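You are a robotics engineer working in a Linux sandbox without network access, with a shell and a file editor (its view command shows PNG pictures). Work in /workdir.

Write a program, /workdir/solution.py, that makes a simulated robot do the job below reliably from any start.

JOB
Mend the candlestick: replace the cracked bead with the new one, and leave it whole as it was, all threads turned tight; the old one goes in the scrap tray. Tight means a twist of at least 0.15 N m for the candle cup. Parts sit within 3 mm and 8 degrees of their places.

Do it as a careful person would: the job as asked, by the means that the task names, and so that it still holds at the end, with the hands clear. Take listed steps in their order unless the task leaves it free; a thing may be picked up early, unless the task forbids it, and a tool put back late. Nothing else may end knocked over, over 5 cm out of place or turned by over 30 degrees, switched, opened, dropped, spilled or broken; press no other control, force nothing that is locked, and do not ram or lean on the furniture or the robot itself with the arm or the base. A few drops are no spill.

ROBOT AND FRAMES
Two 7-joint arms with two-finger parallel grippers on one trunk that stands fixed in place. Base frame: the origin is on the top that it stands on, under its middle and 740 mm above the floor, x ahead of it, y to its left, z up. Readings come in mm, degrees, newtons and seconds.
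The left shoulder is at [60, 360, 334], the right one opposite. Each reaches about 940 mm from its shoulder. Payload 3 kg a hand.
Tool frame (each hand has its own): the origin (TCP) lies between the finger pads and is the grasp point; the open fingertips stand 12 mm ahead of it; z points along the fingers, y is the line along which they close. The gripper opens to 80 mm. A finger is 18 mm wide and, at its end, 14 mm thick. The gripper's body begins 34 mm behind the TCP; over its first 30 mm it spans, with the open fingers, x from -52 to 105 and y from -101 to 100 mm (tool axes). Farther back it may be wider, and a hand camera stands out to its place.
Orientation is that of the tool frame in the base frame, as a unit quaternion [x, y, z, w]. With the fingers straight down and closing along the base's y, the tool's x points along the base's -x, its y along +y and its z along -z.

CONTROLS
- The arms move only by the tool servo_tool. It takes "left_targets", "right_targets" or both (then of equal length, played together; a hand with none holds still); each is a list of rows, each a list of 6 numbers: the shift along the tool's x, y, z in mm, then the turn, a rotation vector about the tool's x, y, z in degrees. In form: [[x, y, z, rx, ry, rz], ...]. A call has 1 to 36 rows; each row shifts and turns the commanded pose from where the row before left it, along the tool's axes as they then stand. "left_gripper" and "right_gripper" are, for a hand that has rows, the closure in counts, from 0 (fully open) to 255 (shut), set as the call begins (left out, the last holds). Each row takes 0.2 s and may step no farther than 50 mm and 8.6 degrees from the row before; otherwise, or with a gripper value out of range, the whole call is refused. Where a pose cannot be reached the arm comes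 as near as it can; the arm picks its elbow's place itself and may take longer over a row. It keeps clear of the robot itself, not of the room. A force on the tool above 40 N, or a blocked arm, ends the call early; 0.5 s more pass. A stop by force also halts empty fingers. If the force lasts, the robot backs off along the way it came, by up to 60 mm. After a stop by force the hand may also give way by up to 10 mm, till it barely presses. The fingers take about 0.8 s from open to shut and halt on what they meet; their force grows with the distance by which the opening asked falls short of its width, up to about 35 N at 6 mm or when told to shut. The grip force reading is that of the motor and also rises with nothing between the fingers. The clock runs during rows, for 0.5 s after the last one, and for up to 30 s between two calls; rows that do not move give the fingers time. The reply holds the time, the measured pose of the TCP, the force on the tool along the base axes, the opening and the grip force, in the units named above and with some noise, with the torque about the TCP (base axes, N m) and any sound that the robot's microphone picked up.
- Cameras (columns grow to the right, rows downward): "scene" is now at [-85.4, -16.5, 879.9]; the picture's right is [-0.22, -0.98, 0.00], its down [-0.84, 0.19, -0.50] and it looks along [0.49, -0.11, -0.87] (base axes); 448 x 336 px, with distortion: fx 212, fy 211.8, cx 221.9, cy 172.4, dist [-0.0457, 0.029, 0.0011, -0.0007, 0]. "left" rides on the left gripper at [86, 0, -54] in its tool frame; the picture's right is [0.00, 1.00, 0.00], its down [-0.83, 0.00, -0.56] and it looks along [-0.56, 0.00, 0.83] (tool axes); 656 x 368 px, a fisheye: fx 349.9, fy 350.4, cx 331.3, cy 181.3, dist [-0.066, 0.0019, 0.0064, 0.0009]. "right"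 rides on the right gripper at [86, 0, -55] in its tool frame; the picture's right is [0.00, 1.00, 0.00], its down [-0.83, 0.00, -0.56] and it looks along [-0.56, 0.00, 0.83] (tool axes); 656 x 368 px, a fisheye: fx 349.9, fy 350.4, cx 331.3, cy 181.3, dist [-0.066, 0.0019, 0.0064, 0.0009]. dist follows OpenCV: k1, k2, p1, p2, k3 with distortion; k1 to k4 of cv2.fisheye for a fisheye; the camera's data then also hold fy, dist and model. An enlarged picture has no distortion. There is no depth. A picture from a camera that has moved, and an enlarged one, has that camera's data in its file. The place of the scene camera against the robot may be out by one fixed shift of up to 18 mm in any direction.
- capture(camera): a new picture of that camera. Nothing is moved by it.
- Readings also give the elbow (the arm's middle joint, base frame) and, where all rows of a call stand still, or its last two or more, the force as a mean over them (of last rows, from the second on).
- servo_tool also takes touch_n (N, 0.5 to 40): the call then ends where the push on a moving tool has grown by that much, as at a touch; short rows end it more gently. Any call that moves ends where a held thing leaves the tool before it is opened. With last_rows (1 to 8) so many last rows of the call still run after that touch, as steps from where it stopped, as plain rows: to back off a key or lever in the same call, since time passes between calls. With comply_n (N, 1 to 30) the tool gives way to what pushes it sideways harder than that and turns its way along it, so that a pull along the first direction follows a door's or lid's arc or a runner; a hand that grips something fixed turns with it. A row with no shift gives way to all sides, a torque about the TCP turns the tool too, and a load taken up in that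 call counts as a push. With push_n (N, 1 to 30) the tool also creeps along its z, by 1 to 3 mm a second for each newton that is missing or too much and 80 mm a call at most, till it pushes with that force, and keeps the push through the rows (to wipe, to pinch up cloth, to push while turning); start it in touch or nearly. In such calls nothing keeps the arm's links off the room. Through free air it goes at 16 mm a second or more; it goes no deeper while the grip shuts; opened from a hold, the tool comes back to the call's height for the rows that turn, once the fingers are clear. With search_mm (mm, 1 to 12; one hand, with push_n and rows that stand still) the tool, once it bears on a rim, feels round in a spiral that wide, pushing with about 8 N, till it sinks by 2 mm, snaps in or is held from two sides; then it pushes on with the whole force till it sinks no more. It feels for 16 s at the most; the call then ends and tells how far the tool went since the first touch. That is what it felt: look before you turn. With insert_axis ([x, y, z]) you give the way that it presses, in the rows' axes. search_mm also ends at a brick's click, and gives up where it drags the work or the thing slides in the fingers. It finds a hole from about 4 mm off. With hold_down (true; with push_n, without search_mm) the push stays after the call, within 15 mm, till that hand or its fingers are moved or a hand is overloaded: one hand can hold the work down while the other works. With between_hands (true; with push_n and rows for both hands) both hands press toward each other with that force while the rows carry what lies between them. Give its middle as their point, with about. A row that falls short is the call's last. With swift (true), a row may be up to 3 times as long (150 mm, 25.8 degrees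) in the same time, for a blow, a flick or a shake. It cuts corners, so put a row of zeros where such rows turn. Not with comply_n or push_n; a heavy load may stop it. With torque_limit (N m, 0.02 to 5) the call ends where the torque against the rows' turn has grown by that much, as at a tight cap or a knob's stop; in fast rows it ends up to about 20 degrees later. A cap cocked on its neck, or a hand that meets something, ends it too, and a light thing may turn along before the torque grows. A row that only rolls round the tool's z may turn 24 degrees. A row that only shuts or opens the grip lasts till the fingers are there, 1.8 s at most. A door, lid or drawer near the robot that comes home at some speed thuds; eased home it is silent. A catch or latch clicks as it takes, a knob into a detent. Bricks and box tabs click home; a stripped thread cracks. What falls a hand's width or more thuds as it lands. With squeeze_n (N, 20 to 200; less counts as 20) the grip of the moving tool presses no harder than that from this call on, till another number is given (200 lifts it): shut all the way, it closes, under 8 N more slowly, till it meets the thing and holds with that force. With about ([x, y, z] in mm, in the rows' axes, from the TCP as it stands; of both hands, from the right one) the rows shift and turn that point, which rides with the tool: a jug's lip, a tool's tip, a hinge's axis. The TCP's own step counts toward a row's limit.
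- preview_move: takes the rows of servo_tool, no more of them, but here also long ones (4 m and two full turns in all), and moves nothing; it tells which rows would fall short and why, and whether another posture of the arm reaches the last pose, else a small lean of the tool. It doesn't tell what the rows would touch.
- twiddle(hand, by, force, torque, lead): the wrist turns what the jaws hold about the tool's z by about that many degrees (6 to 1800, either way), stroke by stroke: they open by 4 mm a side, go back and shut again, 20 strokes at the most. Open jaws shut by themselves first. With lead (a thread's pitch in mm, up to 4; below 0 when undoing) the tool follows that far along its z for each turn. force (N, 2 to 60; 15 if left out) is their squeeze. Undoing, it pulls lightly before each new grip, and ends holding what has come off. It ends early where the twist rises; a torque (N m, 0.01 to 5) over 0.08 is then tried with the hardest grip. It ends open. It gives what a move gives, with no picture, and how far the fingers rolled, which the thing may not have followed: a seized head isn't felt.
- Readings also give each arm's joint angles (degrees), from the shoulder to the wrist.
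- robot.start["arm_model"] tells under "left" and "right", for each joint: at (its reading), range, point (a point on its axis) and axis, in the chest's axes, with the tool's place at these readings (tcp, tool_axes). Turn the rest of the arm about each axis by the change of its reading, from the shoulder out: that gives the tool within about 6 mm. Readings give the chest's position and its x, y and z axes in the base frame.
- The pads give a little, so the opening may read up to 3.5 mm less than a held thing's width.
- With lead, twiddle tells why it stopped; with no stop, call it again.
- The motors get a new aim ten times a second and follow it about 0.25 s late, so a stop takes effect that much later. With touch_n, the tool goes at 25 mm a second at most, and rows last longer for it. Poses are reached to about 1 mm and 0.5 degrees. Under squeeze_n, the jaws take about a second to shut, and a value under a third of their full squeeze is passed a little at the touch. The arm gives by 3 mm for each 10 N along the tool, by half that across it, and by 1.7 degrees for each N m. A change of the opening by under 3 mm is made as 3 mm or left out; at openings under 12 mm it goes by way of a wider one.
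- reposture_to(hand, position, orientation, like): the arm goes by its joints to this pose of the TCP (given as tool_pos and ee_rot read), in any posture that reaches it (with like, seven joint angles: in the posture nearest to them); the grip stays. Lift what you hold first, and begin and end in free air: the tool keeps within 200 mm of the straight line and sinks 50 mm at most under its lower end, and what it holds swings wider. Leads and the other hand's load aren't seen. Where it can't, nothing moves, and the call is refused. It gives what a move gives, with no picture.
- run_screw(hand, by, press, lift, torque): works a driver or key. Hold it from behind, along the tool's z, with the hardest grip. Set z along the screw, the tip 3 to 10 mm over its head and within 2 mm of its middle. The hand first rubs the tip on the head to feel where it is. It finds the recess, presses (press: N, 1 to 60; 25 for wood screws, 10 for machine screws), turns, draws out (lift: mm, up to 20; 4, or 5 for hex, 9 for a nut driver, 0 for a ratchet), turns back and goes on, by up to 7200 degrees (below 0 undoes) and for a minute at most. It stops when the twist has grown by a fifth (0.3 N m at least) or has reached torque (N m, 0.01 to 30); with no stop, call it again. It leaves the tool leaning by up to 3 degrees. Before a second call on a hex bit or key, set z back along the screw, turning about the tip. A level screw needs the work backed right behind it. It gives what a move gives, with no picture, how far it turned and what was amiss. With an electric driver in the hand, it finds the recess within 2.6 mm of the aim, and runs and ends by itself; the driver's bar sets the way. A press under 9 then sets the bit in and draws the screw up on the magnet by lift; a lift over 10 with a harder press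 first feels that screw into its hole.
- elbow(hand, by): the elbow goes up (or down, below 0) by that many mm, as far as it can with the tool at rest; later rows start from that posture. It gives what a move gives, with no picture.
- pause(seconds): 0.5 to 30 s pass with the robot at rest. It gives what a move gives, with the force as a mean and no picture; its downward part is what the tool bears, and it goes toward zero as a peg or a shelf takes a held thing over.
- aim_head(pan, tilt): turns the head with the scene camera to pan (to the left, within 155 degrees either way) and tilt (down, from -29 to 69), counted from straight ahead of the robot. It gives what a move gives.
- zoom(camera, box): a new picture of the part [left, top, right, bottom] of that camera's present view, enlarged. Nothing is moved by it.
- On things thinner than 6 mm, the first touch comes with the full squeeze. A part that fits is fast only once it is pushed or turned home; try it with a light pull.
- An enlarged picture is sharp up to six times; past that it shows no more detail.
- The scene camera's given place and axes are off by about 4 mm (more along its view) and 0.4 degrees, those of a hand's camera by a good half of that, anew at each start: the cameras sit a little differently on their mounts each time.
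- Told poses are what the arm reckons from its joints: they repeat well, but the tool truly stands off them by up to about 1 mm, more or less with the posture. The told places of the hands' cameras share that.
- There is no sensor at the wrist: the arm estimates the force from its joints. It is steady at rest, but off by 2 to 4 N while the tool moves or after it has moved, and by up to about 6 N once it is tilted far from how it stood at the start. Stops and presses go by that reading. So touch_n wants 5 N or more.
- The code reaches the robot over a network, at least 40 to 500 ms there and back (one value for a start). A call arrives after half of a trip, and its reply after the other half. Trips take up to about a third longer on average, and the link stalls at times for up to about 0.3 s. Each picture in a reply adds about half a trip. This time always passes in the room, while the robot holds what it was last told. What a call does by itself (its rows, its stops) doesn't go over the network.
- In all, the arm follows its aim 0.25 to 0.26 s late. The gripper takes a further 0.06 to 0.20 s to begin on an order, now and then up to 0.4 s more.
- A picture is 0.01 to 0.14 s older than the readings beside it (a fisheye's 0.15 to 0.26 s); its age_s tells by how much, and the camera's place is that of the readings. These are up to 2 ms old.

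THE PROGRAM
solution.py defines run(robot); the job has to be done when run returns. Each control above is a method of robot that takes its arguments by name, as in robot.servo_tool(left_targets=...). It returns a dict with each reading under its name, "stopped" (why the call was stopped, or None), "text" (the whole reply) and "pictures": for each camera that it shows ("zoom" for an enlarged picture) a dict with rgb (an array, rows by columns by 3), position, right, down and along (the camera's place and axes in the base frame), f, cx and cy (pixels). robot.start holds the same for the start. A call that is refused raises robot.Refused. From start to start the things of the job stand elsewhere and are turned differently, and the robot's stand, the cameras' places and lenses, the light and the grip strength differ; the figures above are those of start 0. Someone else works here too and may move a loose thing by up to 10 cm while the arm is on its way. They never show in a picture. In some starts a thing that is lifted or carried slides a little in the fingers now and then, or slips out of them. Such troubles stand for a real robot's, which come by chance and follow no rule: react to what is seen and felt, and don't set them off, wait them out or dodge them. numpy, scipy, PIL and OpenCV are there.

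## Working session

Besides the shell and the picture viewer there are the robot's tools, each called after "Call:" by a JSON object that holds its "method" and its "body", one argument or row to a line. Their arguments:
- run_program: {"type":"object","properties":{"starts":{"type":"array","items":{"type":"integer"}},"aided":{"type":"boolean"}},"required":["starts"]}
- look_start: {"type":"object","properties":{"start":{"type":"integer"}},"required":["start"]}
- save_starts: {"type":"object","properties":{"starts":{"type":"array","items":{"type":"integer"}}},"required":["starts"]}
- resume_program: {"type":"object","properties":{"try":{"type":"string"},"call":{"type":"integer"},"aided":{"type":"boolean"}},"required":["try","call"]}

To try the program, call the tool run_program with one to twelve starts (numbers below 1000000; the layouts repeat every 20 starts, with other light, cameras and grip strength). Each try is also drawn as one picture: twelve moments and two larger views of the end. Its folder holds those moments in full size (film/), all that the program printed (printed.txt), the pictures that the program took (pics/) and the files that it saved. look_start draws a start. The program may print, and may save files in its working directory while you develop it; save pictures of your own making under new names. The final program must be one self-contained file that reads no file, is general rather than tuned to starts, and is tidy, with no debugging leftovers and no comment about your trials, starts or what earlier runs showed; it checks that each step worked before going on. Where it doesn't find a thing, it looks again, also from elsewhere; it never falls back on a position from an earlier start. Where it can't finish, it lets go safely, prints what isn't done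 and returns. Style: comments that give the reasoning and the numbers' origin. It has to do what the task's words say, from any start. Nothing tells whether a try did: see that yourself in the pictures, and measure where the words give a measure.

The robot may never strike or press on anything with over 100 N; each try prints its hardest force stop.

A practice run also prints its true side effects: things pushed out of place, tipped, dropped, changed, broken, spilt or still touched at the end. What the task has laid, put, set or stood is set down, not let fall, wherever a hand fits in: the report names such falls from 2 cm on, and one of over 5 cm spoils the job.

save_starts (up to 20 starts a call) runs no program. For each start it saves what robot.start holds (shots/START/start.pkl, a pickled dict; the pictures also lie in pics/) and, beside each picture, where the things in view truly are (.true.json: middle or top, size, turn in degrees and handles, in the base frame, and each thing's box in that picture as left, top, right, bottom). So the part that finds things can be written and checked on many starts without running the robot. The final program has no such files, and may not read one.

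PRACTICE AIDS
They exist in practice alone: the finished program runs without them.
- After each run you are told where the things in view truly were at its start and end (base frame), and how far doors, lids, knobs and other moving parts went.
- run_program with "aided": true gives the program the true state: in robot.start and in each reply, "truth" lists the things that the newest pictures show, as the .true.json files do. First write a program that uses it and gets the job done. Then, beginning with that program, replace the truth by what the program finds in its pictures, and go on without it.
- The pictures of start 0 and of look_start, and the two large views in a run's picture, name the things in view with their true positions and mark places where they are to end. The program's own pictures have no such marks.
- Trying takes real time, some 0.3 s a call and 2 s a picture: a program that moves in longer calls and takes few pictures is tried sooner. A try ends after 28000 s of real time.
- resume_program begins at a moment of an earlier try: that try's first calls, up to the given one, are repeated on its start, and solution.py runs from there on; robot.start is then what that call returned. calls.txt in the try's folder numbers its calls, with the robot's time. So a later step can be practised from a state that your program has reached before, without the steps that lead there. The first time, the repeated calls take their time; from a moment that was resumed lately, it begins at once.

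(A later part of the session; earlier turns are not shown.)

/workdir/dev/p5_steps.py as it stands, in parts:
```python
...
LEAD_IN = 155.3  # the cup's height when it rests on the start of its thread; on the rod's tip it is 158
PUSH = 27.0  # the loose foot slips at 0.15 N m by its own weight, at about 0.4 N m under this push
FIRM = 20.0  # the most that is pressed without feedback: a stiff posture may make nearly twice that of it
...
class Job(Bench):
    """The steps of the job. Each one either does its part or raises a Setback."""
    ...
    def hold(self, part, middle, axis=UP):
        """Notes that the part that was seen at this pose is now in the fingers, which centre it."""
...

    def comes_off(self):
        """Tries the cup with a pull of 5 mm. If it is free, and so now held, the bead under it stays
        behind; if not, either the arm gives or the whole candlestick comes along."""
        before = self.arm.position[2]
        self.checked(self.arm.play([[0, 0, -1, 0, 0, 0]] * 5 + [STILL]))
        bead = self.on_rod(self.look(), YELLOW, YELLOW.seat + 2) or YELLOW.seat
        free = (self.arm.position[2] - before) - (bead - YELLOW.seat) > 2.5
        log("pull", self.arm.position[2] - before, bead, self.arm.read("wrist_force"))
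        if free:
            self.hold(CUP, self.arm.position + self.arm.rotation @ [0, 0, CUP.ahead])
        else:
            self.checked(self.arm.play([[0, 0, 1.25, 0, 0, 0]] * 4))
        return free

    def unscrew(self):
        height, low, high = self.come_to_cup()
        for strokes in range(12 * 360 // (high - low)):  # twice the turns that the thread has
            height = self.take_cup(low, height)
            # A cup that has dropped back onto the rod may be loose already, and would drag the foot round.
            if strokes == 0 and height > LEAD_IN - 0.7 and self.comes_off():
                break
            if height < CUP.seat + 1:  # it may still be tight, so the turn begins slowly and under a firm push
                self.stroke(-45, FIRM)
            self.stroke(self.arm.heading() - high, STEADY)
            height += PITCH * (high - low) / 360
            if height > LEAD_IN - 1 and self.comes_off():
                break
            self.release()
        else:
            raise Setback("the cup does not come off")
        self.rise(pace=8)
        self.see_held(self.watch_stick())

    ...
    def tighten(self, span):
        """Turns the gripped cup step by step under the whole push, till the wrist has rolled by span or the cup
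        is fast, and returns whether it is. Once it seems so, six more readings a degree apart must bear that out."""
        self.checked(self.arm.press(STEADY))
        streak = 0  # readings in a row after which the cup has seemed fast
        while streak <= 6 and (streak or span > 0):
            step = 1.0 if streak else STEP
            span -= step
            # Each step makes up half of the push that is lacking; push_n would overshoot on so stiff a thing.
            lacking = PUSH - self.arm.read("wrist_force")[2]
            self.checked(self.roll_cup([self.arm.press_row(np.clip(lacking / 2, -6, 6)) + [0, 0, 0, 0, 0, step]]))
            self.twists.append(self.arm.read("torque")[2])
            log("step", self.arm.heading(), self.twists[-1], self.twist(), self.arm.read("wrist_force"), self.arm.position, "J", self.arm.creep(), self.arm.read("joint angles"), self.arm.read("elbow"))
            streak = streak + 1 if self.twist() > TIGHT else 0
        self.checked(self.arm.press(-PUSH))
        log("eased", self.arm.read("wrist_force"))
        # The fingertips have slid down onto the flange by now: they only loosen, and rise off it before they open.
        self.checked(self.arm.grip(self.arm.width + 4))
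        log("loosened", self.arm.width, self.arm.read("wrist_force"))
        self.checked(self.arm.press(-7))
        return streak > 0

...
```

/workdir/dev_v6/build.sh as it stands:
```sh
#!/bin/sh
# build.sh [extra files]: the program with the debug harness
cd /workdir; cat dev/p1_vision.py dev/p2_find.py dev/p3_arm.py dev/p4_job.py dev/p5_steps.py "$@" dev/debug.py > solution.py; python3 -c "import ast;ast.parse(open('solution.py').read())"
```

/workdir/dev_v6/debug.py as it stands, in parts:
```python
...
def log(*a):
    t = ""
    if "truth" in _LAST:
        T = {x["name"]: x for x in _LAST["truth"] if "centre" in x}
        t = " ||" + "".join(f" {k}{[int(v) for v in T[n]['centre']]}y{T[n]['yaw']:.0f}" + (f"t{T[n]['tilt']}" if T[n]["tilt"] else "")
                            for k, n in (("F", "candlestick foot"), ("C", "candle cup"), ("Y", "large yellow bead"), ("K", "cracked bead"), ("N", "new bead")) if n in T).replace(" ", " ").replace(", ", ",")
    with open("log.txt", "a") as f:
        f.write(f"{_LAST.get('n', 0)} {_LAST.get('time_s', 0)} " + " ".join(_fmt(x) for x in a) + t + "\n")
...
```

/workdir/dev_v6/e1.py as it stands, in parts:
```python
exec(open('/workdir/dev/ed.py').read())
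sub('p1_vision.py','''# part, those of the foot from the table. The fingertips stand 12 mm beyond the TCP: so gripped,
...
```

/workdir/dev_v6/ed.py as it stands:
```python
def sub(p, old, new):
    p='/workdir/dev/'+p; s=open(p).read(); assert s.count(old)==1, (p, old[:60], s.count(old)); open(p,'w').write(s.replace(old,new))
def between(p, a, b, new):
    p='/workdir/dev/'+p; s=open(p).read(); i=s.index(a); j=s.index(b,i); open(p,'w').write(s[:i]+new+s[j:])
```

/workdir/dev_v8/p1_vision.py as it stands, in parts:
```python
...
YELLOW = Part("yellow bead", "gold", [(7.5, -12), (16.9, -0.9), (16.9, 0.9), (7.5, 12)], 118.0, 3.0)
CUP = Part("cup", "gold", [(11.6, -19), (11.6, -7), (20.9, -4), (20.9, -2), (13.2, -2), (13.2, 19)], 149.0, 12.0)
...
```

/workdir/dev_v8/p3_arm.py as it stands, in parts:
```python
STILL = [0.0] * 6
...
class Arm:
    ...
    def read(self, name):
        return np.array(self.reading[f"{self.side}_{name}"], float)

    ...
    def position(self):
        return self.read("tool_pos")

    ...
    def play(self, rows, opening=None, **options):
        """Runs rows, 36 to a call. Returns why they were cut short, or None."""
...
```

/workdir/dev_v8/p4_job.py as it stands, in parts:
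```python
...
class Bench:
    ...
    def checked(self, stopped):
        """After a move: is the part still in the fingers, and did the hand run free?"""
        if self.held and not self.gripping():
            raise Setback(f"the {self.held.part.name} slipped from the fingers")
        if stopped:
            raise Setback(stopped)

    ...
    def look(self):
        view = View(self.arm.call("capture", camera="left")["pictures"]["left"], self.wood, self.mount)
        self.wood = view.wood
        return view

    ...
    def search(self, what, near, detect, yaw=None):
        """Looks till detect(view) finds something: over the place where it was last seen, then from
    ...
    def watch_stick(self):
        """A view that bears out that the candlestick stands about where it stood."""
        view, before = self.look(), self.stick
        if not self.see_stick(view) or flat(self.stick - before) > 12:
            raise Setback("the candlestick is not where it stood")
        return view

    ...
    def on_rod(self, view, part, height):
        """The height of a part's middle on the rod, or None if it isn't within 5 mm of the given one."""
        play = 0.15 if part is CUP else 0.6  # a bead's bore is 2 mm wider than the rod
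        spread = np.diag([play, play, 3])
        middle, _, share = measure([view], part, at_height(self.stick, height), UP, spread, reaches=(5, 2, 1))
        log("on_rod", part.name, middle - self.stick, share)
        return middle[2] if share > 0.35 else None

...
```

```bash
cd /workdir; n=$(grep -n "thread" runs/027_start174/log.txt | tail -3 | head -1 | cut -d: -f1); tail -n +$((n)) runs/027_start174/log.txt | grep -v "veto" | sed 's/ Y\[/ Y[/; s/ K\[.*//' | cut -c1-260 | head -60
```

```text
241 317.7 thread [0.34 -0.64 117.82] 118.00 stopped in row 17 (left hand): the force on the tool changed by as muc || F[371,-51,70]y84 C[280,-149,19]y-58 Y[372,-51,118]y90t1
244 319.3 plan [372.73 -51.25 195.00] 31.99 30.00 -0.00 [48.40 15.30 4.20 134.20 -1.80 30.70 31.20] || F[371,-51,70]y84 C[280,-149,19]y-58 Y[372,-51,118]y90
246 320.9 on_rod yellow bead [-0.14 0.19 118.35] 0.95 || F[371,-51,70]y84 C[280,-149,19]y-58 Y[372,-51,118]y90
247 320.9 plan [281.18 -150.18 195.00] 48.00 30.00 -0.00 [47.70 6.10 5.10 133.40 -0.60 40.50 30.40] || F[371,-51,70]y84 C[280,-149,19]y-58 Y[372,-51,118]y90
249 323.2 trays [[293.43 165.66 0.00] 70.73] [[351.78 -303.24 0.00] 114.36] || F[371,-51,70]y84 C[280,-149,19]y-58 Y[372,-51,118]y90
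249 323.2 sight cup [281.38 -149.99 19.01] [0.00 0.00 1.00] 0.94 [0.94] || F[371,-51,70]y84 C[280,-149,19]y-58 Y[372,-51,118]y90
250 323.2 plan [281.38 -149.99 19.01] 47.99 30.00 -0.00 [54.70 12.10 12.00 125.00 -3.60 43.00 32.60] || F[371,-51,70]y84 C[280,-149,19]y-58 Y[372,-51,118]y90
252 325.6 pick cup [281.11 -149.95 19.70] [0.00 0.00 1.00] 1.00 || F[371,-51,70]y84 C[280,-149,19]y-58 Y[372,-51,118]y90
254 329.7 pick cup [281.22 -150.13 19.25] [0.00 0.00 1.00] 0.91 || F[371,-51,70]y84 C[280,-149,19]y-58 Y[372,-51,118]y90
258 334.7 clasp 26.90 || F[371,-51,70]y84 C[280,-149,19]y-58 Y[372,-51,118]y90
259 334.7 plan [372.93 -50.88 195.00] 31.99 30.00 -0.00 [57.40 32.60 8.00 123.90 -10.70 24.20 37.30] || F[371,-51,70]y84 C[280,-149,19]y-58 Y[372,-51,118]y90
261 338.0 held cup [[-0.32 -0.42 12.46] [0.14 0.08] 0.70] [[-0.22 -0.46 12.35] [0.93 0.48] 0.68] || F[371,-51,70]y84 C[371,-50,182]y-44 Y[372,-51,118]y90
265 341.3 held cup [[-0.31 -0.46 12.27] [0.15 0.08] 0.69] [[0.13 -0.50 11.98] [1.06 0.02] 0.66] || F[371,-51,70]y84 C[370,-51,166]y1 Y[372,-51,118]y90
269 346.8 thread [-0.83 0.05 154.93] 155.30 stopped in row 5 (left hand): the force on the tool changed by as much || F[370,-51,70]y84 C[370,-51,155]y1 Y[371,-51,118]y90
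272 351.0 stroke 240 [-2.10 0.50 3.20] -0.15 J 11.40 [20.10 11.30 32.40 133.70 -9.90 37.10 -158.00] [167.10 273.90 629.90] || F[372,-53,70]y79 C[372,-53,154]y122 Y[372,-53,118]y85
275 353.9 on_rod yellow bead [0.46 -0.36 118.54] 0.48 || F[372,-52,73]y79 C[372,-52,158]y122 Y[372,-52,121]y85
275 353.9 pull 3.30 118.54 [-0.10 0.60 -7.90] || F[372,-52,73]y79 C[372,-52,158]y122 Y[372,-52,121]y85
275 353.9 SETBACK Setback("the cup's thread did not take") || F[372,-52,73]y79 C[372,-52,158]y122 Y[372,-52,121]y85
277 355.7 plan [372.06 -51.36 195.00] 30.21 -120.00 -0.00 [19.00 7.10 33.70 133.20 -5.90 41.00 -160.60] || F[371,-52,100]y79 C[371,-52,184]y122 Y[372,-52,148]y85
279 358.1 not seen candlestick [372.06 -51.36 195.00] || F[372,-52,98]y123 C[372,-52,183]y166 Y[373,-51,146]y130
280 358.1 plan [372.06 -51.36 260.00] 47.99 -120.00 -34.00 [22.20 7.10 30.50 133.10 -5.40 41.00 -116.60] || F[372,-52,98]y123 C[372,-52,183]y166 Y[373,-51,146]y130
283 360.7 plan [362.11 -53.29 195.00] 31.99 -120.00 -0.00 [26.30 -3.80 32.50 138.10 -47.70 40.60 -77.50] || F[409,-48,170]y128t22 C[377,-52,248]y171t23 Y[390,-50,214]y134t23
285 363.2 not seen candlestick [362.11 -53.29 195.00] || F[342,-55,100]y128t11 C[359,-53,183]y171t11 Y[352,-53,147]y135t12
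286 363.2 plan [362.11 -53.29 260.00] 48.00 -120.00 -34.00 [24.20 6.00 29.70 134.50 -5.10 40.30 -116.30] || F[342,-55,100]y128t11 C[359,-53,183]y171t11 Y[352,-53,147]y135t12
289 365.7 plan [348.70 -53.83 195.00] 31.99 -120.00 -0.00 [26.90 -4.80 32.40 139.10 -46.00 39.60 -79.40] || F[398,-50,169]y127t21 C[368,-53,248]y170t21 Y[380,-52,214]y133t21
291 368.2 not seen candlestick [348.70 -53.83 195.00] || F[330,-55,100]y127t11 C[346,-54,183]y170t11 Y[339,-54,147]y133t12
292 368.2 plan [348.70 -53.83 260.00] 47.99 -120.00 -34.00 [26.00 4.70 29.20 135.90 -5.10 39.70 -116.30] || F[330,-55,100]y127t11 C[346,-54,183]y170t11 Y[339,-54,147]y133t12
295 370.7 plan [333.73 -53.24 195.00] 31.99 -120.00 -0.00 [27.70 -6.20 33.10 140.50 -45.00 39.30 -79.90] || F[384,-51,169]y126t21 C[354,-53,248]y169t21 Y[366,-52,213]y132t21
297 373.4 not seen candlestick [333.73 -53.24 195.00] || F[314,-55,100]y126t12 C[331,-54,183]y169t12 Y[325,-54,147]y133t13
298 373.4 plan [333.73 -53.24 260.00] 47.99 -120.00 -34.00 [28.10 3.30 28.30 137.60 -3.00 39.10 -117.40] || F[314,-55,100]y126t12 C[331,-54,183]y169t12 Y[325,-54,147]y133t13
300 375.9 SETBACK Setback('the hand does not get over the candlestick') || F[369,-52,169]y125t21 C[339,-54,248]y168t21 Y[351,-53,214]y131t21
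301 375.9 plan [319.18 -54.09 195.00] 30.20 -75.00 -0.00 [28.30 -8.00 33.90 142.20 -43.90 38.50 -80.20] || F[369,-52,169]y125t21 C[339,-54,248]y168t21 Y[351,-53,214]y131t21
303 379.0 not seen candlestick [319.18 -54.09 195.00] || F[306,-67,100]y169t12 C[318,-55,182]y-148t12 Y[313,-59,147]y176t12
304 379.0 plan [319.18 -54.09 260.00] 47.99 -75.00 -34.00 [26.70 2.30 31.20 138.80 -3.30 39.30 -72.70] || F[306,-67,100]y169t12 C[318,-55,182]y-148t12 Y[313,-59,147]y176t12
307 381.5 plan [305.82 -65.22 195.00] 31.99 -75.00 -0.00 [33.30 3.90 35.10 126.00 -33.60 70.60 -46.70] || F[342,-29,169]y168t20 C[322,-50,248]y-148t20 Y[329,-42,214]y175t21
309 384.0 not seen candlestick [305.82 -65.22 195.00] || F[291,-79,99]y167t12 C[304,-67,182]y-150t12 Y[299,-71,146]y174t13
310 384.0 plan [305.82 -65.22 260.00] 47.99 -75.00 -34.00 [27.40 3.20 32.60 137.70 -4.20 40.30 -71.90] || F[291,-79,99]y167t12 C[304,-67,182]y-150t12 Y[299,-71,146]y174t13
313 386.9 plan [293.21 -75.58 195.00] 32.00 -75.00 -0.00 [34.40 4.30 36.20 125.70 -34.40 70.80 -46.60] || F[329,-41,169]y166t20 C[308,-61,248]y-151t20 Y[317,-53,213]y173t20
315 389.4 not seen candlestick [293.21 -75.58 195.00] || F[277,-90,100]y165t13 C[291,-77,183]y-152t13 Y[285,-82,147]y171t13
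316 389.4 plan [293.21 -75.58 260.00] 47.99 -75.00 -34.00 [28.10 3.50 33.80 137.30 -4.10 40.10 -72.30] || F[277,-90,100]y165t13 C[291,-77,183]y-152t13 Y[285,-82,147]y171t13
319 392.0 plan [278.74 -85.99 195.00] 31.99 -75.00 -0.00 [35.50 5.00 37.00 125.00 -34.60 71.10 -46.30] || F[317,-52,167]y164t20 C[296,-72,247]y-152t20 Y[304,-64,212]y171t20
321 394.5 not seen candlestick [278.74 -85.99 195.00] || F[262,-100,100]y163t13 C[276,-87,182]y-154t13 Y[270,-92,147]y170t14
322 394.5 plan [278.74 -85.99 260.00] 47.99 -75.00 -34.00 [28.70 4.00 35.20 136.90 -5.00 40.10 -71.40] || F[262,-100,100]y163t13 C[276,-87,182]y-154t13 Y[270,-92,147]y170t14
324 397.1 not seen candlestick [278.74 -85.99 260.00] || F[303,-64,168]y163t19 C[282,-83,248]y-154t19 Y[290,-75,213]y169t19
325 397.1 plan [278.74 -85.99 260.00] 45.01 0.00 -34.00 [36.50 5.40 38.00 124.60 -34.60 71.00 -46.50] || F[303,-64,168]y163t19 C[282,-83,248]y-154t19 Y[290,-75,213]y169t19
327 400.6 SETBACK Setback('the hand does not get over the candlestick') || F[264,-56,170]y-123t20 C[276,-82,249]y-80t20 Y[271,-72,215]y-116t20
328 400.6 plan [287.31 -100.58 195.00] 30.21 -45.00 -0.00 [39.80 18.30 27.00 105.10 -6.80 92.60 6.10] || F[264,-56,170]y-123t20 C[276,-82,249]y-80t20 Y[271,-72,215]y-116t20
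330 404.1 not seen candlestick [287.31 -100.58 195.00] || F[279,-122,100]y-167t14 C[286,-103,182]y-124t14 Y[283,-111,147]y-160t15
331 404.1 plan [287.31 -100.58 260.00] 47.99 -45.00 -34.00 [32.40 6.70 31.20 133.60 -4.90 40.90 -41.70] || F[279,-122,100]y-167t14 C[286,-103,182]y-124t14 Y[283,-111,147]y-160t15
334 406.7 plan [278.00 -118.68 195.00] 31.99 -45.00 -0.00 [42.90 16.70 30.90 108.80 -26.30 87.20 -25.20] || F[296,-71,168]y-167t19 C[288,-97,248]y-124t19 Y[291,-87,213]y-161t19
336 409.1 not seen candlestick [278.00 -118.68 195.00] || F[269,-139,100]y-169t14 C[276,-121,182]y-126t14 Y[273,-128,147]y-162t15
337 409.1 plan [278.00 -118.68 260.00] 48.00 -45.00 -34.00 [32.80 9.10 32.80 130.80 -7.90 42.70 -39.30] || F[269,-139,100]y-169t14 C[276,-121,182]y-126t14 Y[273,-128,147]y-162t15
340 411.7 plan [269.20 -139.63 195.00] 31.99 -45.00 -0.00 [44.20 18.60 31.60 106.40 -27.20 87.60 -24.90] || F[288,-90,167]y-169t18 C[279,-115,248]y-126t18 Y[282,-105,213]y-162t18
342 414.3 not seen candlestick [269.20 -139.63 195.00] || F[259,-160,100]y-171t14 C[267,-141,182]y-128t14 Y[263,-149,147]y-164t15
343 414.3 plan [269.20 -139.63 260.00] 47.99 -45.00 -34.00 [33.20 11.80 34.50 127.80 -10.50 43.30 -37.60] || F[259,-160,100]y-171t14 C[267,-141,182]y-128t14 Y[263,-149,147]y-164t15
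345 417.0 not seen candlestick [269.20 -139.63 260.00] || F[281,-111,167]y-171t18 C[271,-136,248]y-128t18 Y[274,-126,213]y-164t19
346 417.0 plan [269.20 -139.63 260.00] 38.19 0.00 -34.00 [46.30 21.80 31.90 102.20 -28.60 89.70 -25.20] || F[281,-111,167]y-171t18 C[271,-136,248]y-128t18 Y[274,-126,213]y-164t19
348 419.8 not seen candlestick [269.20 -139.63 260.00] || F[256,-111,167]y-126t19 C[267,-137,247]y-83t19 Y[262,-127,212]y-119t19
349 419.8 plan [200.00 -60.00 260.00] 43.20 75.00 -34.00 [45.40 27.10 26.50 92.80 -9.00 97.10 7.40] || F[256,-111,167]y-126t19 C[267,-137,247]y-83t19 Y[262,-127,212]y-119t19
351 423.1 not seen candlestick [200.00 -60.00 260.00] || F[169,-61,167]y-56t18 C[195,-59,247]y-12t19 Y[185,-60,213]y-48t19
```

```bash
cd /workdir && grep -v "veto\| plan " runs/027_start179/log.txt | sed 's/ J .*||/ ||/; s/ Y\[.*//' | cut -c1-220 | tail -48
```

```text
396 437.1 step -32.73 -0.13 0.00 [-1.40 -0.70 26.80] [253.50 -101.60 159.60] || F[254,-101,70]y35 C[254,-101,149]y83
397 437.8 step -38.76 -0.15 -0.02 [-1.80 -1.00 27.80] [253.50 -101.60 159.60] || F[254,-101,70]y35 C[254,-101,149]y76
398 438.6 step -44.76 -0.14 -0.04 [-2.20 -0.80 26.70] [253.40 -101.40 159.60] || F[254,-101,70]y35 C[254,-101,149]y70
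399 439.3 step -50.64 -0.17 -0.03 [-1.50 -0.70 25.80] [253.30 -101.30 159.50] || F[254,-101,70]y35 C[254,-101,149]y65
400 440.1 step -56.69 -0.04 0.01 [-1.80 -0.40 26.80] [253.30 -101.30 159.50] || F[254,-101,70]y35 C[254,-101,149]y59
401 440.9 step -62.93 -0.08 0.00 [-1.20 0.20 27.50] [253.20 -101.20 159.50] || F[254,-101,70]y35 C[254,-101,149]y52
402 441.6 step -68.68 -0.19 -0.00 [-2.50 0.80 27.80] [253.20 -101.20 159.50] || F[254,-101,70]y35 C[254,-101,149]y46
403 442.4 step -74.67 -0.17 -0.00 [-3.20 1.00 27.80] [253.20 -101.10 159.50] || F[254,-101,70]y35 C[254,-101,149]y41
404 443.2 step -80.82 0.00 0.02 [-1.60 0.30 28.60] [253.10 -101.10 159.40] || F[254,-101,70]y35 C[254,-101,149]y34
405 443.9 step -86.61 -0.20 0.02 [-0.90 -1.40 25.00] [253.10 -101.00 159.40] || F[254,-101,70]y35 C[254,-101,149]y29
406 444.7 step -92.58 -0.09 0.01 [-2.70 1.60 28.50] [253.10 -101.00 159.40] || F[254,-101,70]y35 C[254,-101,149]y23
407 445.4 step -99.07 -0.29 -0.03 [-2.50 -1.60 24.40] [253.10 -100.90 159.40] || F[254,-101,70]y35 C[254,-101,149]y16
408 446.2 step -104.59 -0.18 -0.02 [-2.70 0.20 29.00] [253.00 -100.90 159.20] || F[254,-101,70]y35 C[254,-101,149]y11
409 447.0 step -110.90 -0.14 -0.02 [-5.10 1.30 30.80] [253.10 -100.90 159.10] || F[254,-101,70]y35 C[254,-101,149]y4
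410 447.7 step -116.75 -0.32 -0.07 [-4.00 -0.60 28.70] [253.10 -100.80 159.10] || F[254,-101,70]y35 C[254,-101,149]y-2
411 448.5 step -122.72 -0.19 -0.07 [-3.20 2.10 29.00] [253.10 -100.80 159.10] || F[254,-101,70]y35 C[254,-101,149]y-8
412 449.3 step -128.62 -0.13 -0.08 [-3.60 3.40 25.70] [253.20 -100.80 159.10] || F[254,-101,70]y35 C[254,-101,149]y-13
413 450.0 step -134.77 -0.15 -0.06 [-4.20 3.70 26.60] [253.20 -100.70 159.10] || F[254,-101,70]y35 C[254,-101,149]y-20
414 450.8 step -140.64 -0.05 -0.03 [-4.70 3.90 27.50] [253.30 -100.70 159.00] || F[254,-101,70]y35 C[254,-101,149]y-25
415 451.6 step -146.60 -0.07 -0.02 [-3.60 4.20 27.00] [253.30 -100.60 159.00] || F[254,-101,70]y35 C[254,-101,149]y-31
416 452.3 step -152.91 -0.21 0.00 [-2.20 3.20 26.70] [253.40 -100.60 159.00] || F[254,-101,70]y35 C[254,-101,149]y-38
417 453.1 step -158.58 -0.10 0.02 [0.20 2.40 26.30] [253.40 -100.50 159.00] || F[254,-101,70]y35 C[254,-101,149]y-43
418 453.8 step -164.75 -0.02 0.04 [0.00 2.90 28.60] [253.50 -100.50 159.00] || F[254,-101,70]y35 C[254,-101,149]y-50
419 454.6 eased [1.80 -1.90 1.10] || F[254,-101,70]y35 C[254,-101,149]y-50
420 455.8 loosened 31.40 [2.40 -1.00 0.70] || F[254,-101,70]y35 C[254,-101,149]y-50
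424 460.5 on_rod cup [-0.01 0.14 148.80] 0.80 || F[254,-101,70]y35 C[254,-101,149]y-50
426 462.5 clasp 27.30 || F[254,-101,70]y35 C[254,-101,149]y-50
428 464.0 step 69.08 -0.06 0.06 [-0.90 2.10 18.80] [254.40 -101.00 160.40] || F[254,-101,70]y35 C[254,-101,149]y-55
429 464.8 step 63.01 -0.06 0.05 [-0.30 0.00 19.00] [254.50 -101.30 159.10] || F[254,-101,70]y35 C[254,-101,149]y-58
430 465.6 step 57.04 0.12 0.08 [0.60 4.00 23.10] [254.50 -101.40 159.00] || F[254,-101,70]y35 C[254,-101,149]y-64
431 466.3 step 51.26 0.07 0.13 [-1.50 4.70 22.70] [254.60 -101.40 159.00] || F[254,-101,70]y35 C[254,-101,149]y-70
432 467.3 step 45.35 0.04 0.15 [-0.30 0.80 22.70] [254.50 -101.40 158.90] || F[254,-101,70]y35 C[254,-101,149]y-76
433 468.2 step 39.49 0.04 0.15 [0.70 4.20 26.30] [254.50 -101.50 158.90] || F[254,-101,70]y35 C[254,-101,149]y-81
434 469.0 step 33.68 0.25 0.21 [-0.90 4.10 26.20] [254.50 -101.50 158.90] || F[254,-101,70]y35 C[254,-101,149]y-87
435 469.8 step 27.54 0.19 0.25 [-0.20 4.90 26.10] [254.30 -101.40 158.90] || F[254,-101,70]y35 C[254,-101,149]y-91
436 470.5 step 26.42 0.06 0.24 [-0.20 4.90 26.50] [254.20 -101.40 158.90] || F[254,-101,70]y35 C[254,-101,149]y-91
437 471.3 step 25.58 0.10 0.24 [-0.10 4.80 26.30] [254.30 -101.50 158.90] || F[254,-101,70]y35 C[254,-101,149]y-91
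438 472.1 step 24.35 0.12 0.26 [-0.70 5.60 26.30] [254.20 -101.40 158.90] || F[254,-101,70]y35 C[254,-101,149]y-91
439 472.8 step 23.11 0.14 0.27 [-3.30 6.60 28.10] [254.30 -101.50 158.90] || F[254,-101,70]y34 C[254,-101,149]y-91
440 473.6 step 22.40 0.11 0.24 [-0.10 4.90 24.70] [254.20 -101.40 158.90] || F[254,-101,70]y34 C[254,-101,149]y-91
441 474.4 step 21.27 0.15 0.22 [-1.10 5.30 27.40] [254.20 -101.40 158.90] || F[254,-101,70]y34 C[254,-101,149]y-92
442 475.1 eased [0.70 3.70 6.00] || F[254,-101,70]y34 C[254,-101,149]y-92
443 476.8 loosened 30.50 [1.10 1.70 -0.30] || F[254,-101,70]y34 C[254,-101,149]y-92
446 478.7 on_rod cup [0.22 0.19 148.92] 0.77 || F[254,-101,70]y34 C[254,-101,149]y-92
446 478.7 twist 0.22 True || F[254,-101,70]y34 C[254,-101,149]y-92
449 481.4 trays [[363.24 186.96 0.00] 72.78] [[277.80 -340.31 0.00] 100.24] || F[254,-101,70]y34 C[254,-101,149]y-92
449 481.4 sight cracked bead [366.71 187.25 19.93] [0.00 0.00 1.00] 0.78 [0.78] || F[254,-101,70]y34 C[254,-101,149]y-92
452 484.1 on_rod cup [0.21 0.17 148.63] 0.72 || F[254,-101,70]y34 C[254,-101,149]y-92
```

```bash
cd /workdir && python3 - <<'E'
import re,glob,numpy as np
R={'free':[],'eng':[]}
for f in sorted(glob.glob('runs/0[12][0-9]_*/log.txt')):
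    if f<'runs/018': continue
    L=open(f).read().split('\n')
    for i,l in enumerate(L):
        if ' pull ' in l and '||' in l:
            w=l.split('||')[0].replace('[',' ').replace(']',' ').split()
            F=re.search(r'F\[(\S+),(\S+),(\d+)\]',l); C=re.search(r'C\[(\S+),(\S+),(\d+)\]',l)
            if not(F and C) or len(w)<8: continue
            gap=int(C.group(3))-int(F.group(3))
            R['free' if gap>86 else 'eng'].append([float(w[3]),float(w[4]),float(w[7]),gap,int(F.group(3))])
for k,v in R.items():
    v=np.array(v); print(k,len(v)); print(np.round(np.percentile(v,[0,2,10,50,90,98,100],axis=0),2))
E
grep -v "veto\| plan \| step " runs/027_start179/log.txt | grep -B6 -A6 SETBACK | sed 's/ J .*||/ ||/; s/ K\[.*//' | cut -c1-250
```

```text
free 61
[[  4.1  116.95  -3.7   89.    70.  ]
 [  4.24 117.11  -3.68  89.2   70.  ]
 [  4.6  117.38  -2.9   90.    70.  ]
 [  5.2  117.81  -1.6   90.    70.  ]
 [  5.7  118.14   0.    91.    70.  ]
 [  5.9  118.34   0.62  91.8   70.  ]
 [  5.9  118.44   1.7   92.    70.  ]]
eng 138
[[  2.   117.88 -10.2   84.    72.  ]
 [  2.1  118.55  -9.18  84.    72.  ]
 [  2.5  119.5   -8.8   84.    72.  ]
 [  3.   120.73  -7.35  85.    73.  ]
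 [  3.5  121.71  -5.9   86.    73.  ]
 [  3.93 122.25  -5.3   86.    73.  ]
 [  4.3  124.9   -4.6   86.    74.  ]]
342 387.4 on_rod cup [-0.02 0.17 150.29] 0.80 || F[254,-100,70]y35 C[254,-100,150]y53 Y[253,-100,118]y28
346 391.6 clasp 26.50 || F[254,-100,70]y35 C[254,-100,150]y53 Y[253,-100,118]y28
348 394.9 stroke 212.88 [-1.60 3.00 14.90] -0.08 || F[254,-100,70]y35 C[254,-100,150]y-160 Y[253,-100,118]y28
352 399.4 on_rod cup [-0.02 0.12 149.62] 0.80 || F[254,-100,70]y35 C[254,-100,150]y-160 Y[253,-100,118]y28
356 404.1 clasp 26.60 || F[254,-100,70]y35 C[254,-100,150]y-159 Y[253,-100,118]y28
360 407.2 !! servo_tool [stopped in row 1 (left hand): the force on the tool passed its limit at 40 N (the readings are from after the stop); the commanded pose is now the measured one] [40.00 8.80 26.70 137.40 -7.10 34.70 66.30] || F[254,-100,70]y35
360 407.2 SETBACK Setback('stopped in row 1 (left hand): the force on the tool passed its limit at 40 N (the readings are from after the stop); the commanded pose is now the measured one') || F[254,-100,70]y35 C[254,-100,150]y-171 Y[253,-100,118]y28
366 414.1 on_rod cup [0.13 0.12 149.82] 0.77 || F[254,-100,70]y35 C[254,-100,150]y-171 Y[253,-100,118]y28
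369 415.3 on_rod cup [0.15 0.13 149.88] 0.75 || F[254,-100,70]y35 C[254,-100,150]y-171 Y[253,-100,118]y28
374 419.1 on_rod cup [0.00 0.09 149.44] 0.80 || F[254,-100,70]y35 C[254,-100,150]y-171 Y[253,-100,118]y28
377 422.2 clasp 27.30 || F[254,-101,70]y35 C[254,-101,150]y-171 Y[253,-100,118]y28
419 454.6 eased [1.80 -1.90 1.10] || F[254,-101,70]y35 C[254,-101,149]y-50 Y[254,-101,118]y27
420 455.8 loosened 31.40 [2.40 -1.00 0.70] || F[254,-101,70]y35 C[254,-101,149]y-50 Y[254,-101,118]y27
```

```bash
cd /workdir && grep " step " runs/027_start179/log.txt | head -3 | sed 's/ J .*//'; python3 - <<'E'
import re,glob,numpy as np
A=[]
for f in sorted(glob.glob('runs/02[3457]_*/log.txt')):
    prev=None;cur=[]
    for l in open(f):
        w=l.split('||')[0].replace('[',' ').replace(']',' ').split()
        if w[2]=='step': cur.append((float(w[8]),float(w[11])))
        elif cur:
            A.append((f.split('/')[1],cur)); cur=[]
A.sort(key=lambda a:-max(x[0] for x in a[1]))
for n,c in A[:12]:
    k=int(np.argmax([x[0] for x in c])); print(n,k,[x[0] for x in c[max(0,k-4):k+4]],[x[1] for x in c[max(0,k-4):k+4]])
print(np.round(np.percentile([[x[0] for x in c[:6]] for n,c in A if len(c)>5],[0,10,50,90,100],axis=0),1))
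E
for d in runs/027_*; do echo $d $(grep " step " $d/log.txt | tail -12 | awk '{printf "%s ", $5}') " | " $(grep " twist " $d/log.txt | awk '{print $4}'); done
```

```text
358 405.6 step 69.00 -0.05 0.00 [-0.40 2.00 15.40] [253.70 -100.10 160.90]
359 406.4 step 63.30 -0.14 0.00 [-1.70 3.90 19.20] [253.50 -100.30 160.20]
379 423.8 step 69.33 -0.12 0.00 [-0.50 1.30 17.50] [254.10 -100.70 161.10]
027_start186 19 [28.6, 30.3, 26.8, 28.6, 32.9, 27.6, 29.6, 23.0] [159.7, 159.7, 159.7, 159.7, 159.6, 159.7, 159.8, 159.7]
024_start145 29 [25.4, 28.8, 25.6, 26.1, 31.4, 26.7, 26.9, 26.7] [160.5, 160.5, 160.5, 160.4, 160.4, 160.4, 160.4, 160.3]
023_start125 20 [28.0, 26.0, 28.8, 25.3, 31.2, 28.4, 27.7, 27.5] [159.6, 159.6, 159.5, 159.5, 159.5, 159.5, 159.5, 159.4]
027_start182 17 [22.8, 25.8, 23.8, 25.3, 31.1, 23.6, 30.2, 23.7] [159.5, 159.5, 159.4, 159.3, 159.3, 159.3, 159.3, 159.3]
023_start127 24 [28.2, 25.2, 25.8, 25.2, 30.9, 28.2, 28.1, 27.4] [159.8, 159.8, 159.7, 159.6, 159.6, 159.6, 159.6, 159.5]
027_start182 11 [25.9, 25.7, 29.5, 24.9, 30.9] [158.9, 158.9, 158.9, 158.9, 158.9]
023_start126 0 [30.8, 27.1, 28.8, 21.4] [160.8, 160.6, 160.6, 160.5]
024_start125 27 [27.7, 25.1, 28.5, 25.3, 30.8, 26.6, 26.4, 27.1] [159.0, 159.0, 159.0, 159.0, 158.9, 158.9, 158.9, 158.9]
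027_start179 30 [25.0, 28.5, 24.4, 29.0, 30.8, 28.7, 29.0, 25.7] [159.4, 159.4, 159.4, 159.2, 159.1, 159.1, 159.1, 159.1]
025_start165 21 [27.5, 28.7, 28.0, 25.5, 30.6, 25.9, 26.6, 25.7] [159.7, 159.7, 159.7, 159.6, 159.6, 159.6, 159.6, 159.6]
024_start121 33 [28.6, 23.7, 30.3, 25.6, 30.4, 26.1, 26.0, 27.0] [160.1, 159.9, 159.9, 159.9, 159.9, 159.8, 159.8, 159.8]
023_start122 20 [25.2, 25.6, 25.5, 29.9, 30.2, 22.4, 25.3, 24.9] [159.7, 159.7, 159.7, 159.6, 159.6, 159.6, 159.3, 159.3]
[[11.7 15.  17.9 19.4 19.7 21.1]
 [13.1 16.3 20.1 21.1 22.7 23.2]
 [17.  20.2 22.6 23.7 24.6 25.4]
 [20.8 24.8 26.5 26.5 26.8 27.5]
 [30.8 29.3 29.  28.9 28.1 29.8]]
runs/027_start172 0.04 0.16 0.21 0.24 0.48 0.45 0.39 0.45 0.39 0.51 0.47 0.52  |  0.45
runs/027_start173 0.21 0.30 0.33 0.45 0.62 0.61 0.64 0.68 0.66 0.69 0.75 0.67  |  0.56
runs/027_start174  | 
runs/027_start175 0.03 0.18 0.28 0.33 0.47 0.59 0.59 0.56 0.58 0.59 0.56 0.56  |  0.48
runs/027_start176 -0.06 0.14 0.23 0.24 0.26 0.43 0.47 0.55 0.48 0.50 0.51 0.46  |  0.56
runs/027_start177 0.11 0.14 0.27 0.26 0.39 0.50 0.45 0.48 0.49 0.54 0.46 0.45  |  0.43
runs/027_start178 -0.01 0.02 0.19 0.40 0.48 0.48 0.50 0.62 0.39 0.29 0.66 0.60  |  0.55
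runs/027_start179 0.12 0.07 0.04 0.04 0.25 0.19 0.06 0.10 0.12 0.14 0.11 0.15  |  0.22
runs/027_start182 0.23 0.23 0.10 0.36 0.44 0.56 0.73 0.61 0.62 0.63 0.59 0.55  |  0.51
runs/027_start184 0.02 0.13 0.19 0.42 0.42 0.53 0.57 0.57 0.63 0.65 0.67 0.64  |  0.61
runs/027_start186 0.18 0.30 0.30 0.27 0.48 0.58 0.56 0.50 0.56 0.54 0.59 0.62  |  0.47
runs/027_start190 0.01 0.03 0.30 0.21 0.42 0.38 0.49 0.46 0.56 0.41 0.45 0.42  |  0.52
```

```bash
cd /workdir && python3 - <<'E'
import re,glob,numpy as np
for f in sorted(glob.glob('runs/027_*/log.txt')):
    S=[]
    for l in open(f):
        w=l.split('||')[0].replace('[',' ').replace(']',' ').split()
        if w[2]=='step':
            F=re.search(r'F\[[^\]]*\]y(-?\d+)',l); C=re.search(r'C\[[^\]]*\]y(-?\d+)',l)
            S.append((float(w[3]),float(w[4]),int(F.group(1)),int(C.group(1))))
    if not S: continue
    S=np.array(S); base=np.median(S[:-14,1]); T=S[-15:]
    print(f.split('/')[1],'base %.2f'%base)
    print('  hand',np.round(T[0,0]-T[:,0]).astype(int)); print('  cup ',((T[0,3]-T[:,3])%360).astype(int)); print('  foot',(T[0,2]-T[:,2]).astype(int)); print('  T',np.round(T[:,1]-base,2))
    if '179' in f: print(S[:14,:2].T)
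E
```

```text
027_start172 base 0.00
  hand [ 0  6 12 18 24 30 36 42 47 48 49 50 51 52 53]
  cup  [ 0  6 12 18 24 30 35 41 47 48 49 50 51 51 52]
  foot [0 0 0 0 0 0 0 0 0 1 1 1 1 1 2]
  T [0.04 0.08 0.03 0.04 0.16 0.21 0.24 0.48 0.45 0.39 0.45 0.39 0.51 0.47
 0.52]
027_start173 base 0.11
  hand [ 0  6 12 18 23 29 35 41 47 48 49 50 51 52 53]
  cup  [ 0  6 12 18 23 29 35 41 46 47 48 49 50 51 52]
  foot [0 0 0 0 0 0 0 0 0 1 1 1 2 2 3]
  T [-0.06 -0.07 -0.11  0.1   0.19  0.22  0.34  0.51  0.5   0.53  0.57  0.55
  0.58  0.64  0.56]
027_start175 base 0.07
  hand [ 0  6 12 18 24 30 36 41 47 48 49 50 51 52 53]
  cup  [ 0  7 12 18 24 30 36 40 46 47 48 49 49 51 51]
  foot [0 0 0 0 0 0 0 0 0 0 0 0 0 0 1]
  T [ 0.   -0.04 -0.06 -0.04  0.11  0.21  0.26  0.4   0.52  0.52  0.49  0.51
  0.52  0.49  0.49]
027_start176 base -0.07
  hand [ 0  6 12 18 23 29 35 41 47 48 49 50 51 52 53]
  cup  [ 0  6 12 17 23 29 35 40 43 44 45 46 46 47 48]
  foot [0 0 0 0 0 0 0 0 0 1 1 2 3 3 4]
  T [-0.05  0.03 -0.02  0.01  0.21  0.3   0.31  0.33  0.5   0.54  0.62  0.55
  0.57  0.58  0.53]
027_start177 base 0.05
  hand [   0    6 -228 -222 -216 -210 -204 -199 -193 -192 -191 -190 -189 -188
 -187]
  cup  [ 0  6 11 17 24 29 35 41 47 48 49 50 51 52 52]
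  foot [0 0 0 0 0 0 0 0 0 1 1 1 1 1 1]
  T [-0.07 -0.01  0.01  0.06  0.09  0.22  0.21  0.34  0.45  0.4   0.43  0.44
  0.49  0.41  0.4 ]
027_start178 base -0.05
  hand [ 0  6 12 18 24 30 36 41 48 48 49 50 51 52 53]
  cup  [ 0  7 13 20 26 32 37 43 49 49 50 51 52 53 54]
  foot [0 0 0 0 0 0 0 1 1 1 1 1 2 2 3]
  T [-0.06  0.2  -0.03  0.04  0.07  0.24  0.45  0.53  0.53  0.55  0.67  0.44
  0.34  0.71  0.65]
027_start179 base -0.13
  hand [   0 -234 -228 -222 -216 -210 -204 -198 -192 -191 -190 -189 -188 -187
 -186]
  cup  [ 0  5  8 14 20 26 31 37 41 41 41 41 41 41 42]
  foot [0 0 0 0 0 0 0 0 0 0 0 0 1 1 1]
  T [0.11 0.07 0.07 0.25 0.2  0.17 0.17 0.38 0.32 0.19 0.23 0.25 0.27 0.24
 0.28]
[[ 6.900e+01  6.330e+01  6.933e+01  6.310e+01  5.726e+01  5.103e+01
   4.534e+01  3.912e+01  3.343e+01  2.717e+01  2.115e+01  1.524e+01
   9.300e+00  3.450e+00]
 [-5.000e-02 -1.400e-01 -1.200e-01 -5.000e-02 -1.300e-01 -5.000e-02
  -8.000e-02 -2.100e-01 -2.200e-01 -1.500e-01 -1.800e-01 -9.000e-02
  -7.000e-02 -5.000e-02]]
027_start182 base 0.08
  hand [   0    6   12 -222 -216 -211 -205 -199 -193 -192 -191 -190 -189 -188
 -187]
  cup  [ 0  6 11 16 19 25 31 37 42 43 45 45 46 47 48]
  foot [0 0 0 0 0 0 1 1 1 1 1 1 1 1 1]
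  T [0.   0.03 0.01 0.15 0.15 0.02 0.28 0.36 0.48 0.65 0.53 0.54 0.55 0.51
 0.47]
027_start184 base 0.00
  hand [ 0  6 12 18 24 30 35 41 47 48 49 50 51 52 53]
  cup  [ 0  6 12 18 24 30 33 39 45 46 47 48 48 50 50]
  foot [0 0 0 1 1 1 3 3 7 7 8 8 8 8 8]
  T [0.02 0.09 0.1  0.02 0.13 0.19 0.42 0.42 0.53 0.57 0.57 0.63 0.65 0.67
 0.64]
027_start186 base 0.09
  hand [ 0  6 12 18 24 30 36 42 47 48 50 50 51 52 53]
  cup  [ 0  6 12 18 24 30 36 41 46 47 48 49 50 51 52]
  foot [0 0 0 0 0 0 0 0 1 1 1 1 1 2 2]
  T [0.02 0.03 0.11 0.09 0.21 0.21 0.18 0.39 0.49 0.47 0.41 0.47 0.45 0.5
 0.53]
027_start190 base -0.06
  hand [   0 -234 -228 -222 -217 -210 -205 -199 -193 -192 -191 -190 -189 -188
 -187]
  cup  [ 0  5 12 17 23 29 31 37 43 44 45 45 47 47 48]
  foot [0 0 0 0 0 0 1 4 4 5 5 5 6 6 7]
  T [-0.07  0.08 -0.04  0.07  0.09  0.36  0.27  0.48  0.44  0.55  0.52  0.62
  0.47  0.51  0.48]
```

```bash
cd /workdir && python3 - <<'E'
exec(open('dev/ed.py').read())
between('p5_steps.py','    def comes_off(self):','    def unscrew(self):','''    def comes_off(self):
        """Tries the cup with a pull. If it is free, and so now held, the bead under it stays behind; if not,
        the whole candlestick comes along and is set back. 5 mm mostly tell which, and 15 leave no doubt."""
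        self.watch_stick()  # a stroke may shift the foot, and each millimetre of that would read as one of height
        before = self.arm.position[2]
        for more, pulled in ((5, 5), (10, 15)):
            self.checked(self.arm.play([[0, 0, -1.25, 0, 0, 0]] * round(more / 1.25) + [STILL]))
            bead = self.on_rod(self.look(), YELLOW, YELLOW.seat + 2)
            log("pull", self.arm.position[2] - before, bead, self.arm.read("wrist_force"))
            if bead is None or (self.arm.position[2] - before) - (bead - YELLOW.seat) < pulled / 2:
                self.checked(self.arm.play([[0, 0, 1.25, 0, 0, 0]] * round(pulled / 1.25)))
                return False
        self.hold(CUP, self.arm.position + self.arm.rotation @ [0, 0, CUP.ahead])
        return True

''')
sub('p5_steps.py','PUSH = 27.0 ','PUSH = 24.0 ')
sub('p5_steps.py','# Each step makes up half of the push','# Each step makes up a third of the push')
sub('p5_steps.py','np.clip(lacking / 2, -6, 6)','np.clip(lacking / 3, -4, 4)')
E
cat > dev/pulls.py <<'E'


# ---- test only: always make both pulls, and go by the truth ----
def _comes_off(self):
    self.watch_stick()
    before = self.arm.position[2]
    for more, pulled in ((5, 5), (10, 15)):
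        self.checked(self.arm.play([[0, 0, -1.25, 0, 0, 0]] * round(more / 1.25) + [STILL]))
        bead = self.on_rod(self.look(), YELLOW, YELLOW.seat + 2)
        gap = None if bead is None else (self.arm.position[2] - before) - (bead - YELLOW.seat)
        log("PULL", pulled, gap, self.arm.position[2] - before, bead, self.arm.read("wrist_force"))
    if gap is None or gap < 7.5:
        self.checked(self.arm.play([[0, 0, 1.25, 0, 0, 0]] * 12))
        return False
    self.hold(CUP, self.arm.position + self.arm.rotation @ [0, 0, CUP.ahead])
    return True
Job.comes_off = _comes_off
E
sh dev/build.sh dev/pulls.py
```

```text
(no output)
```

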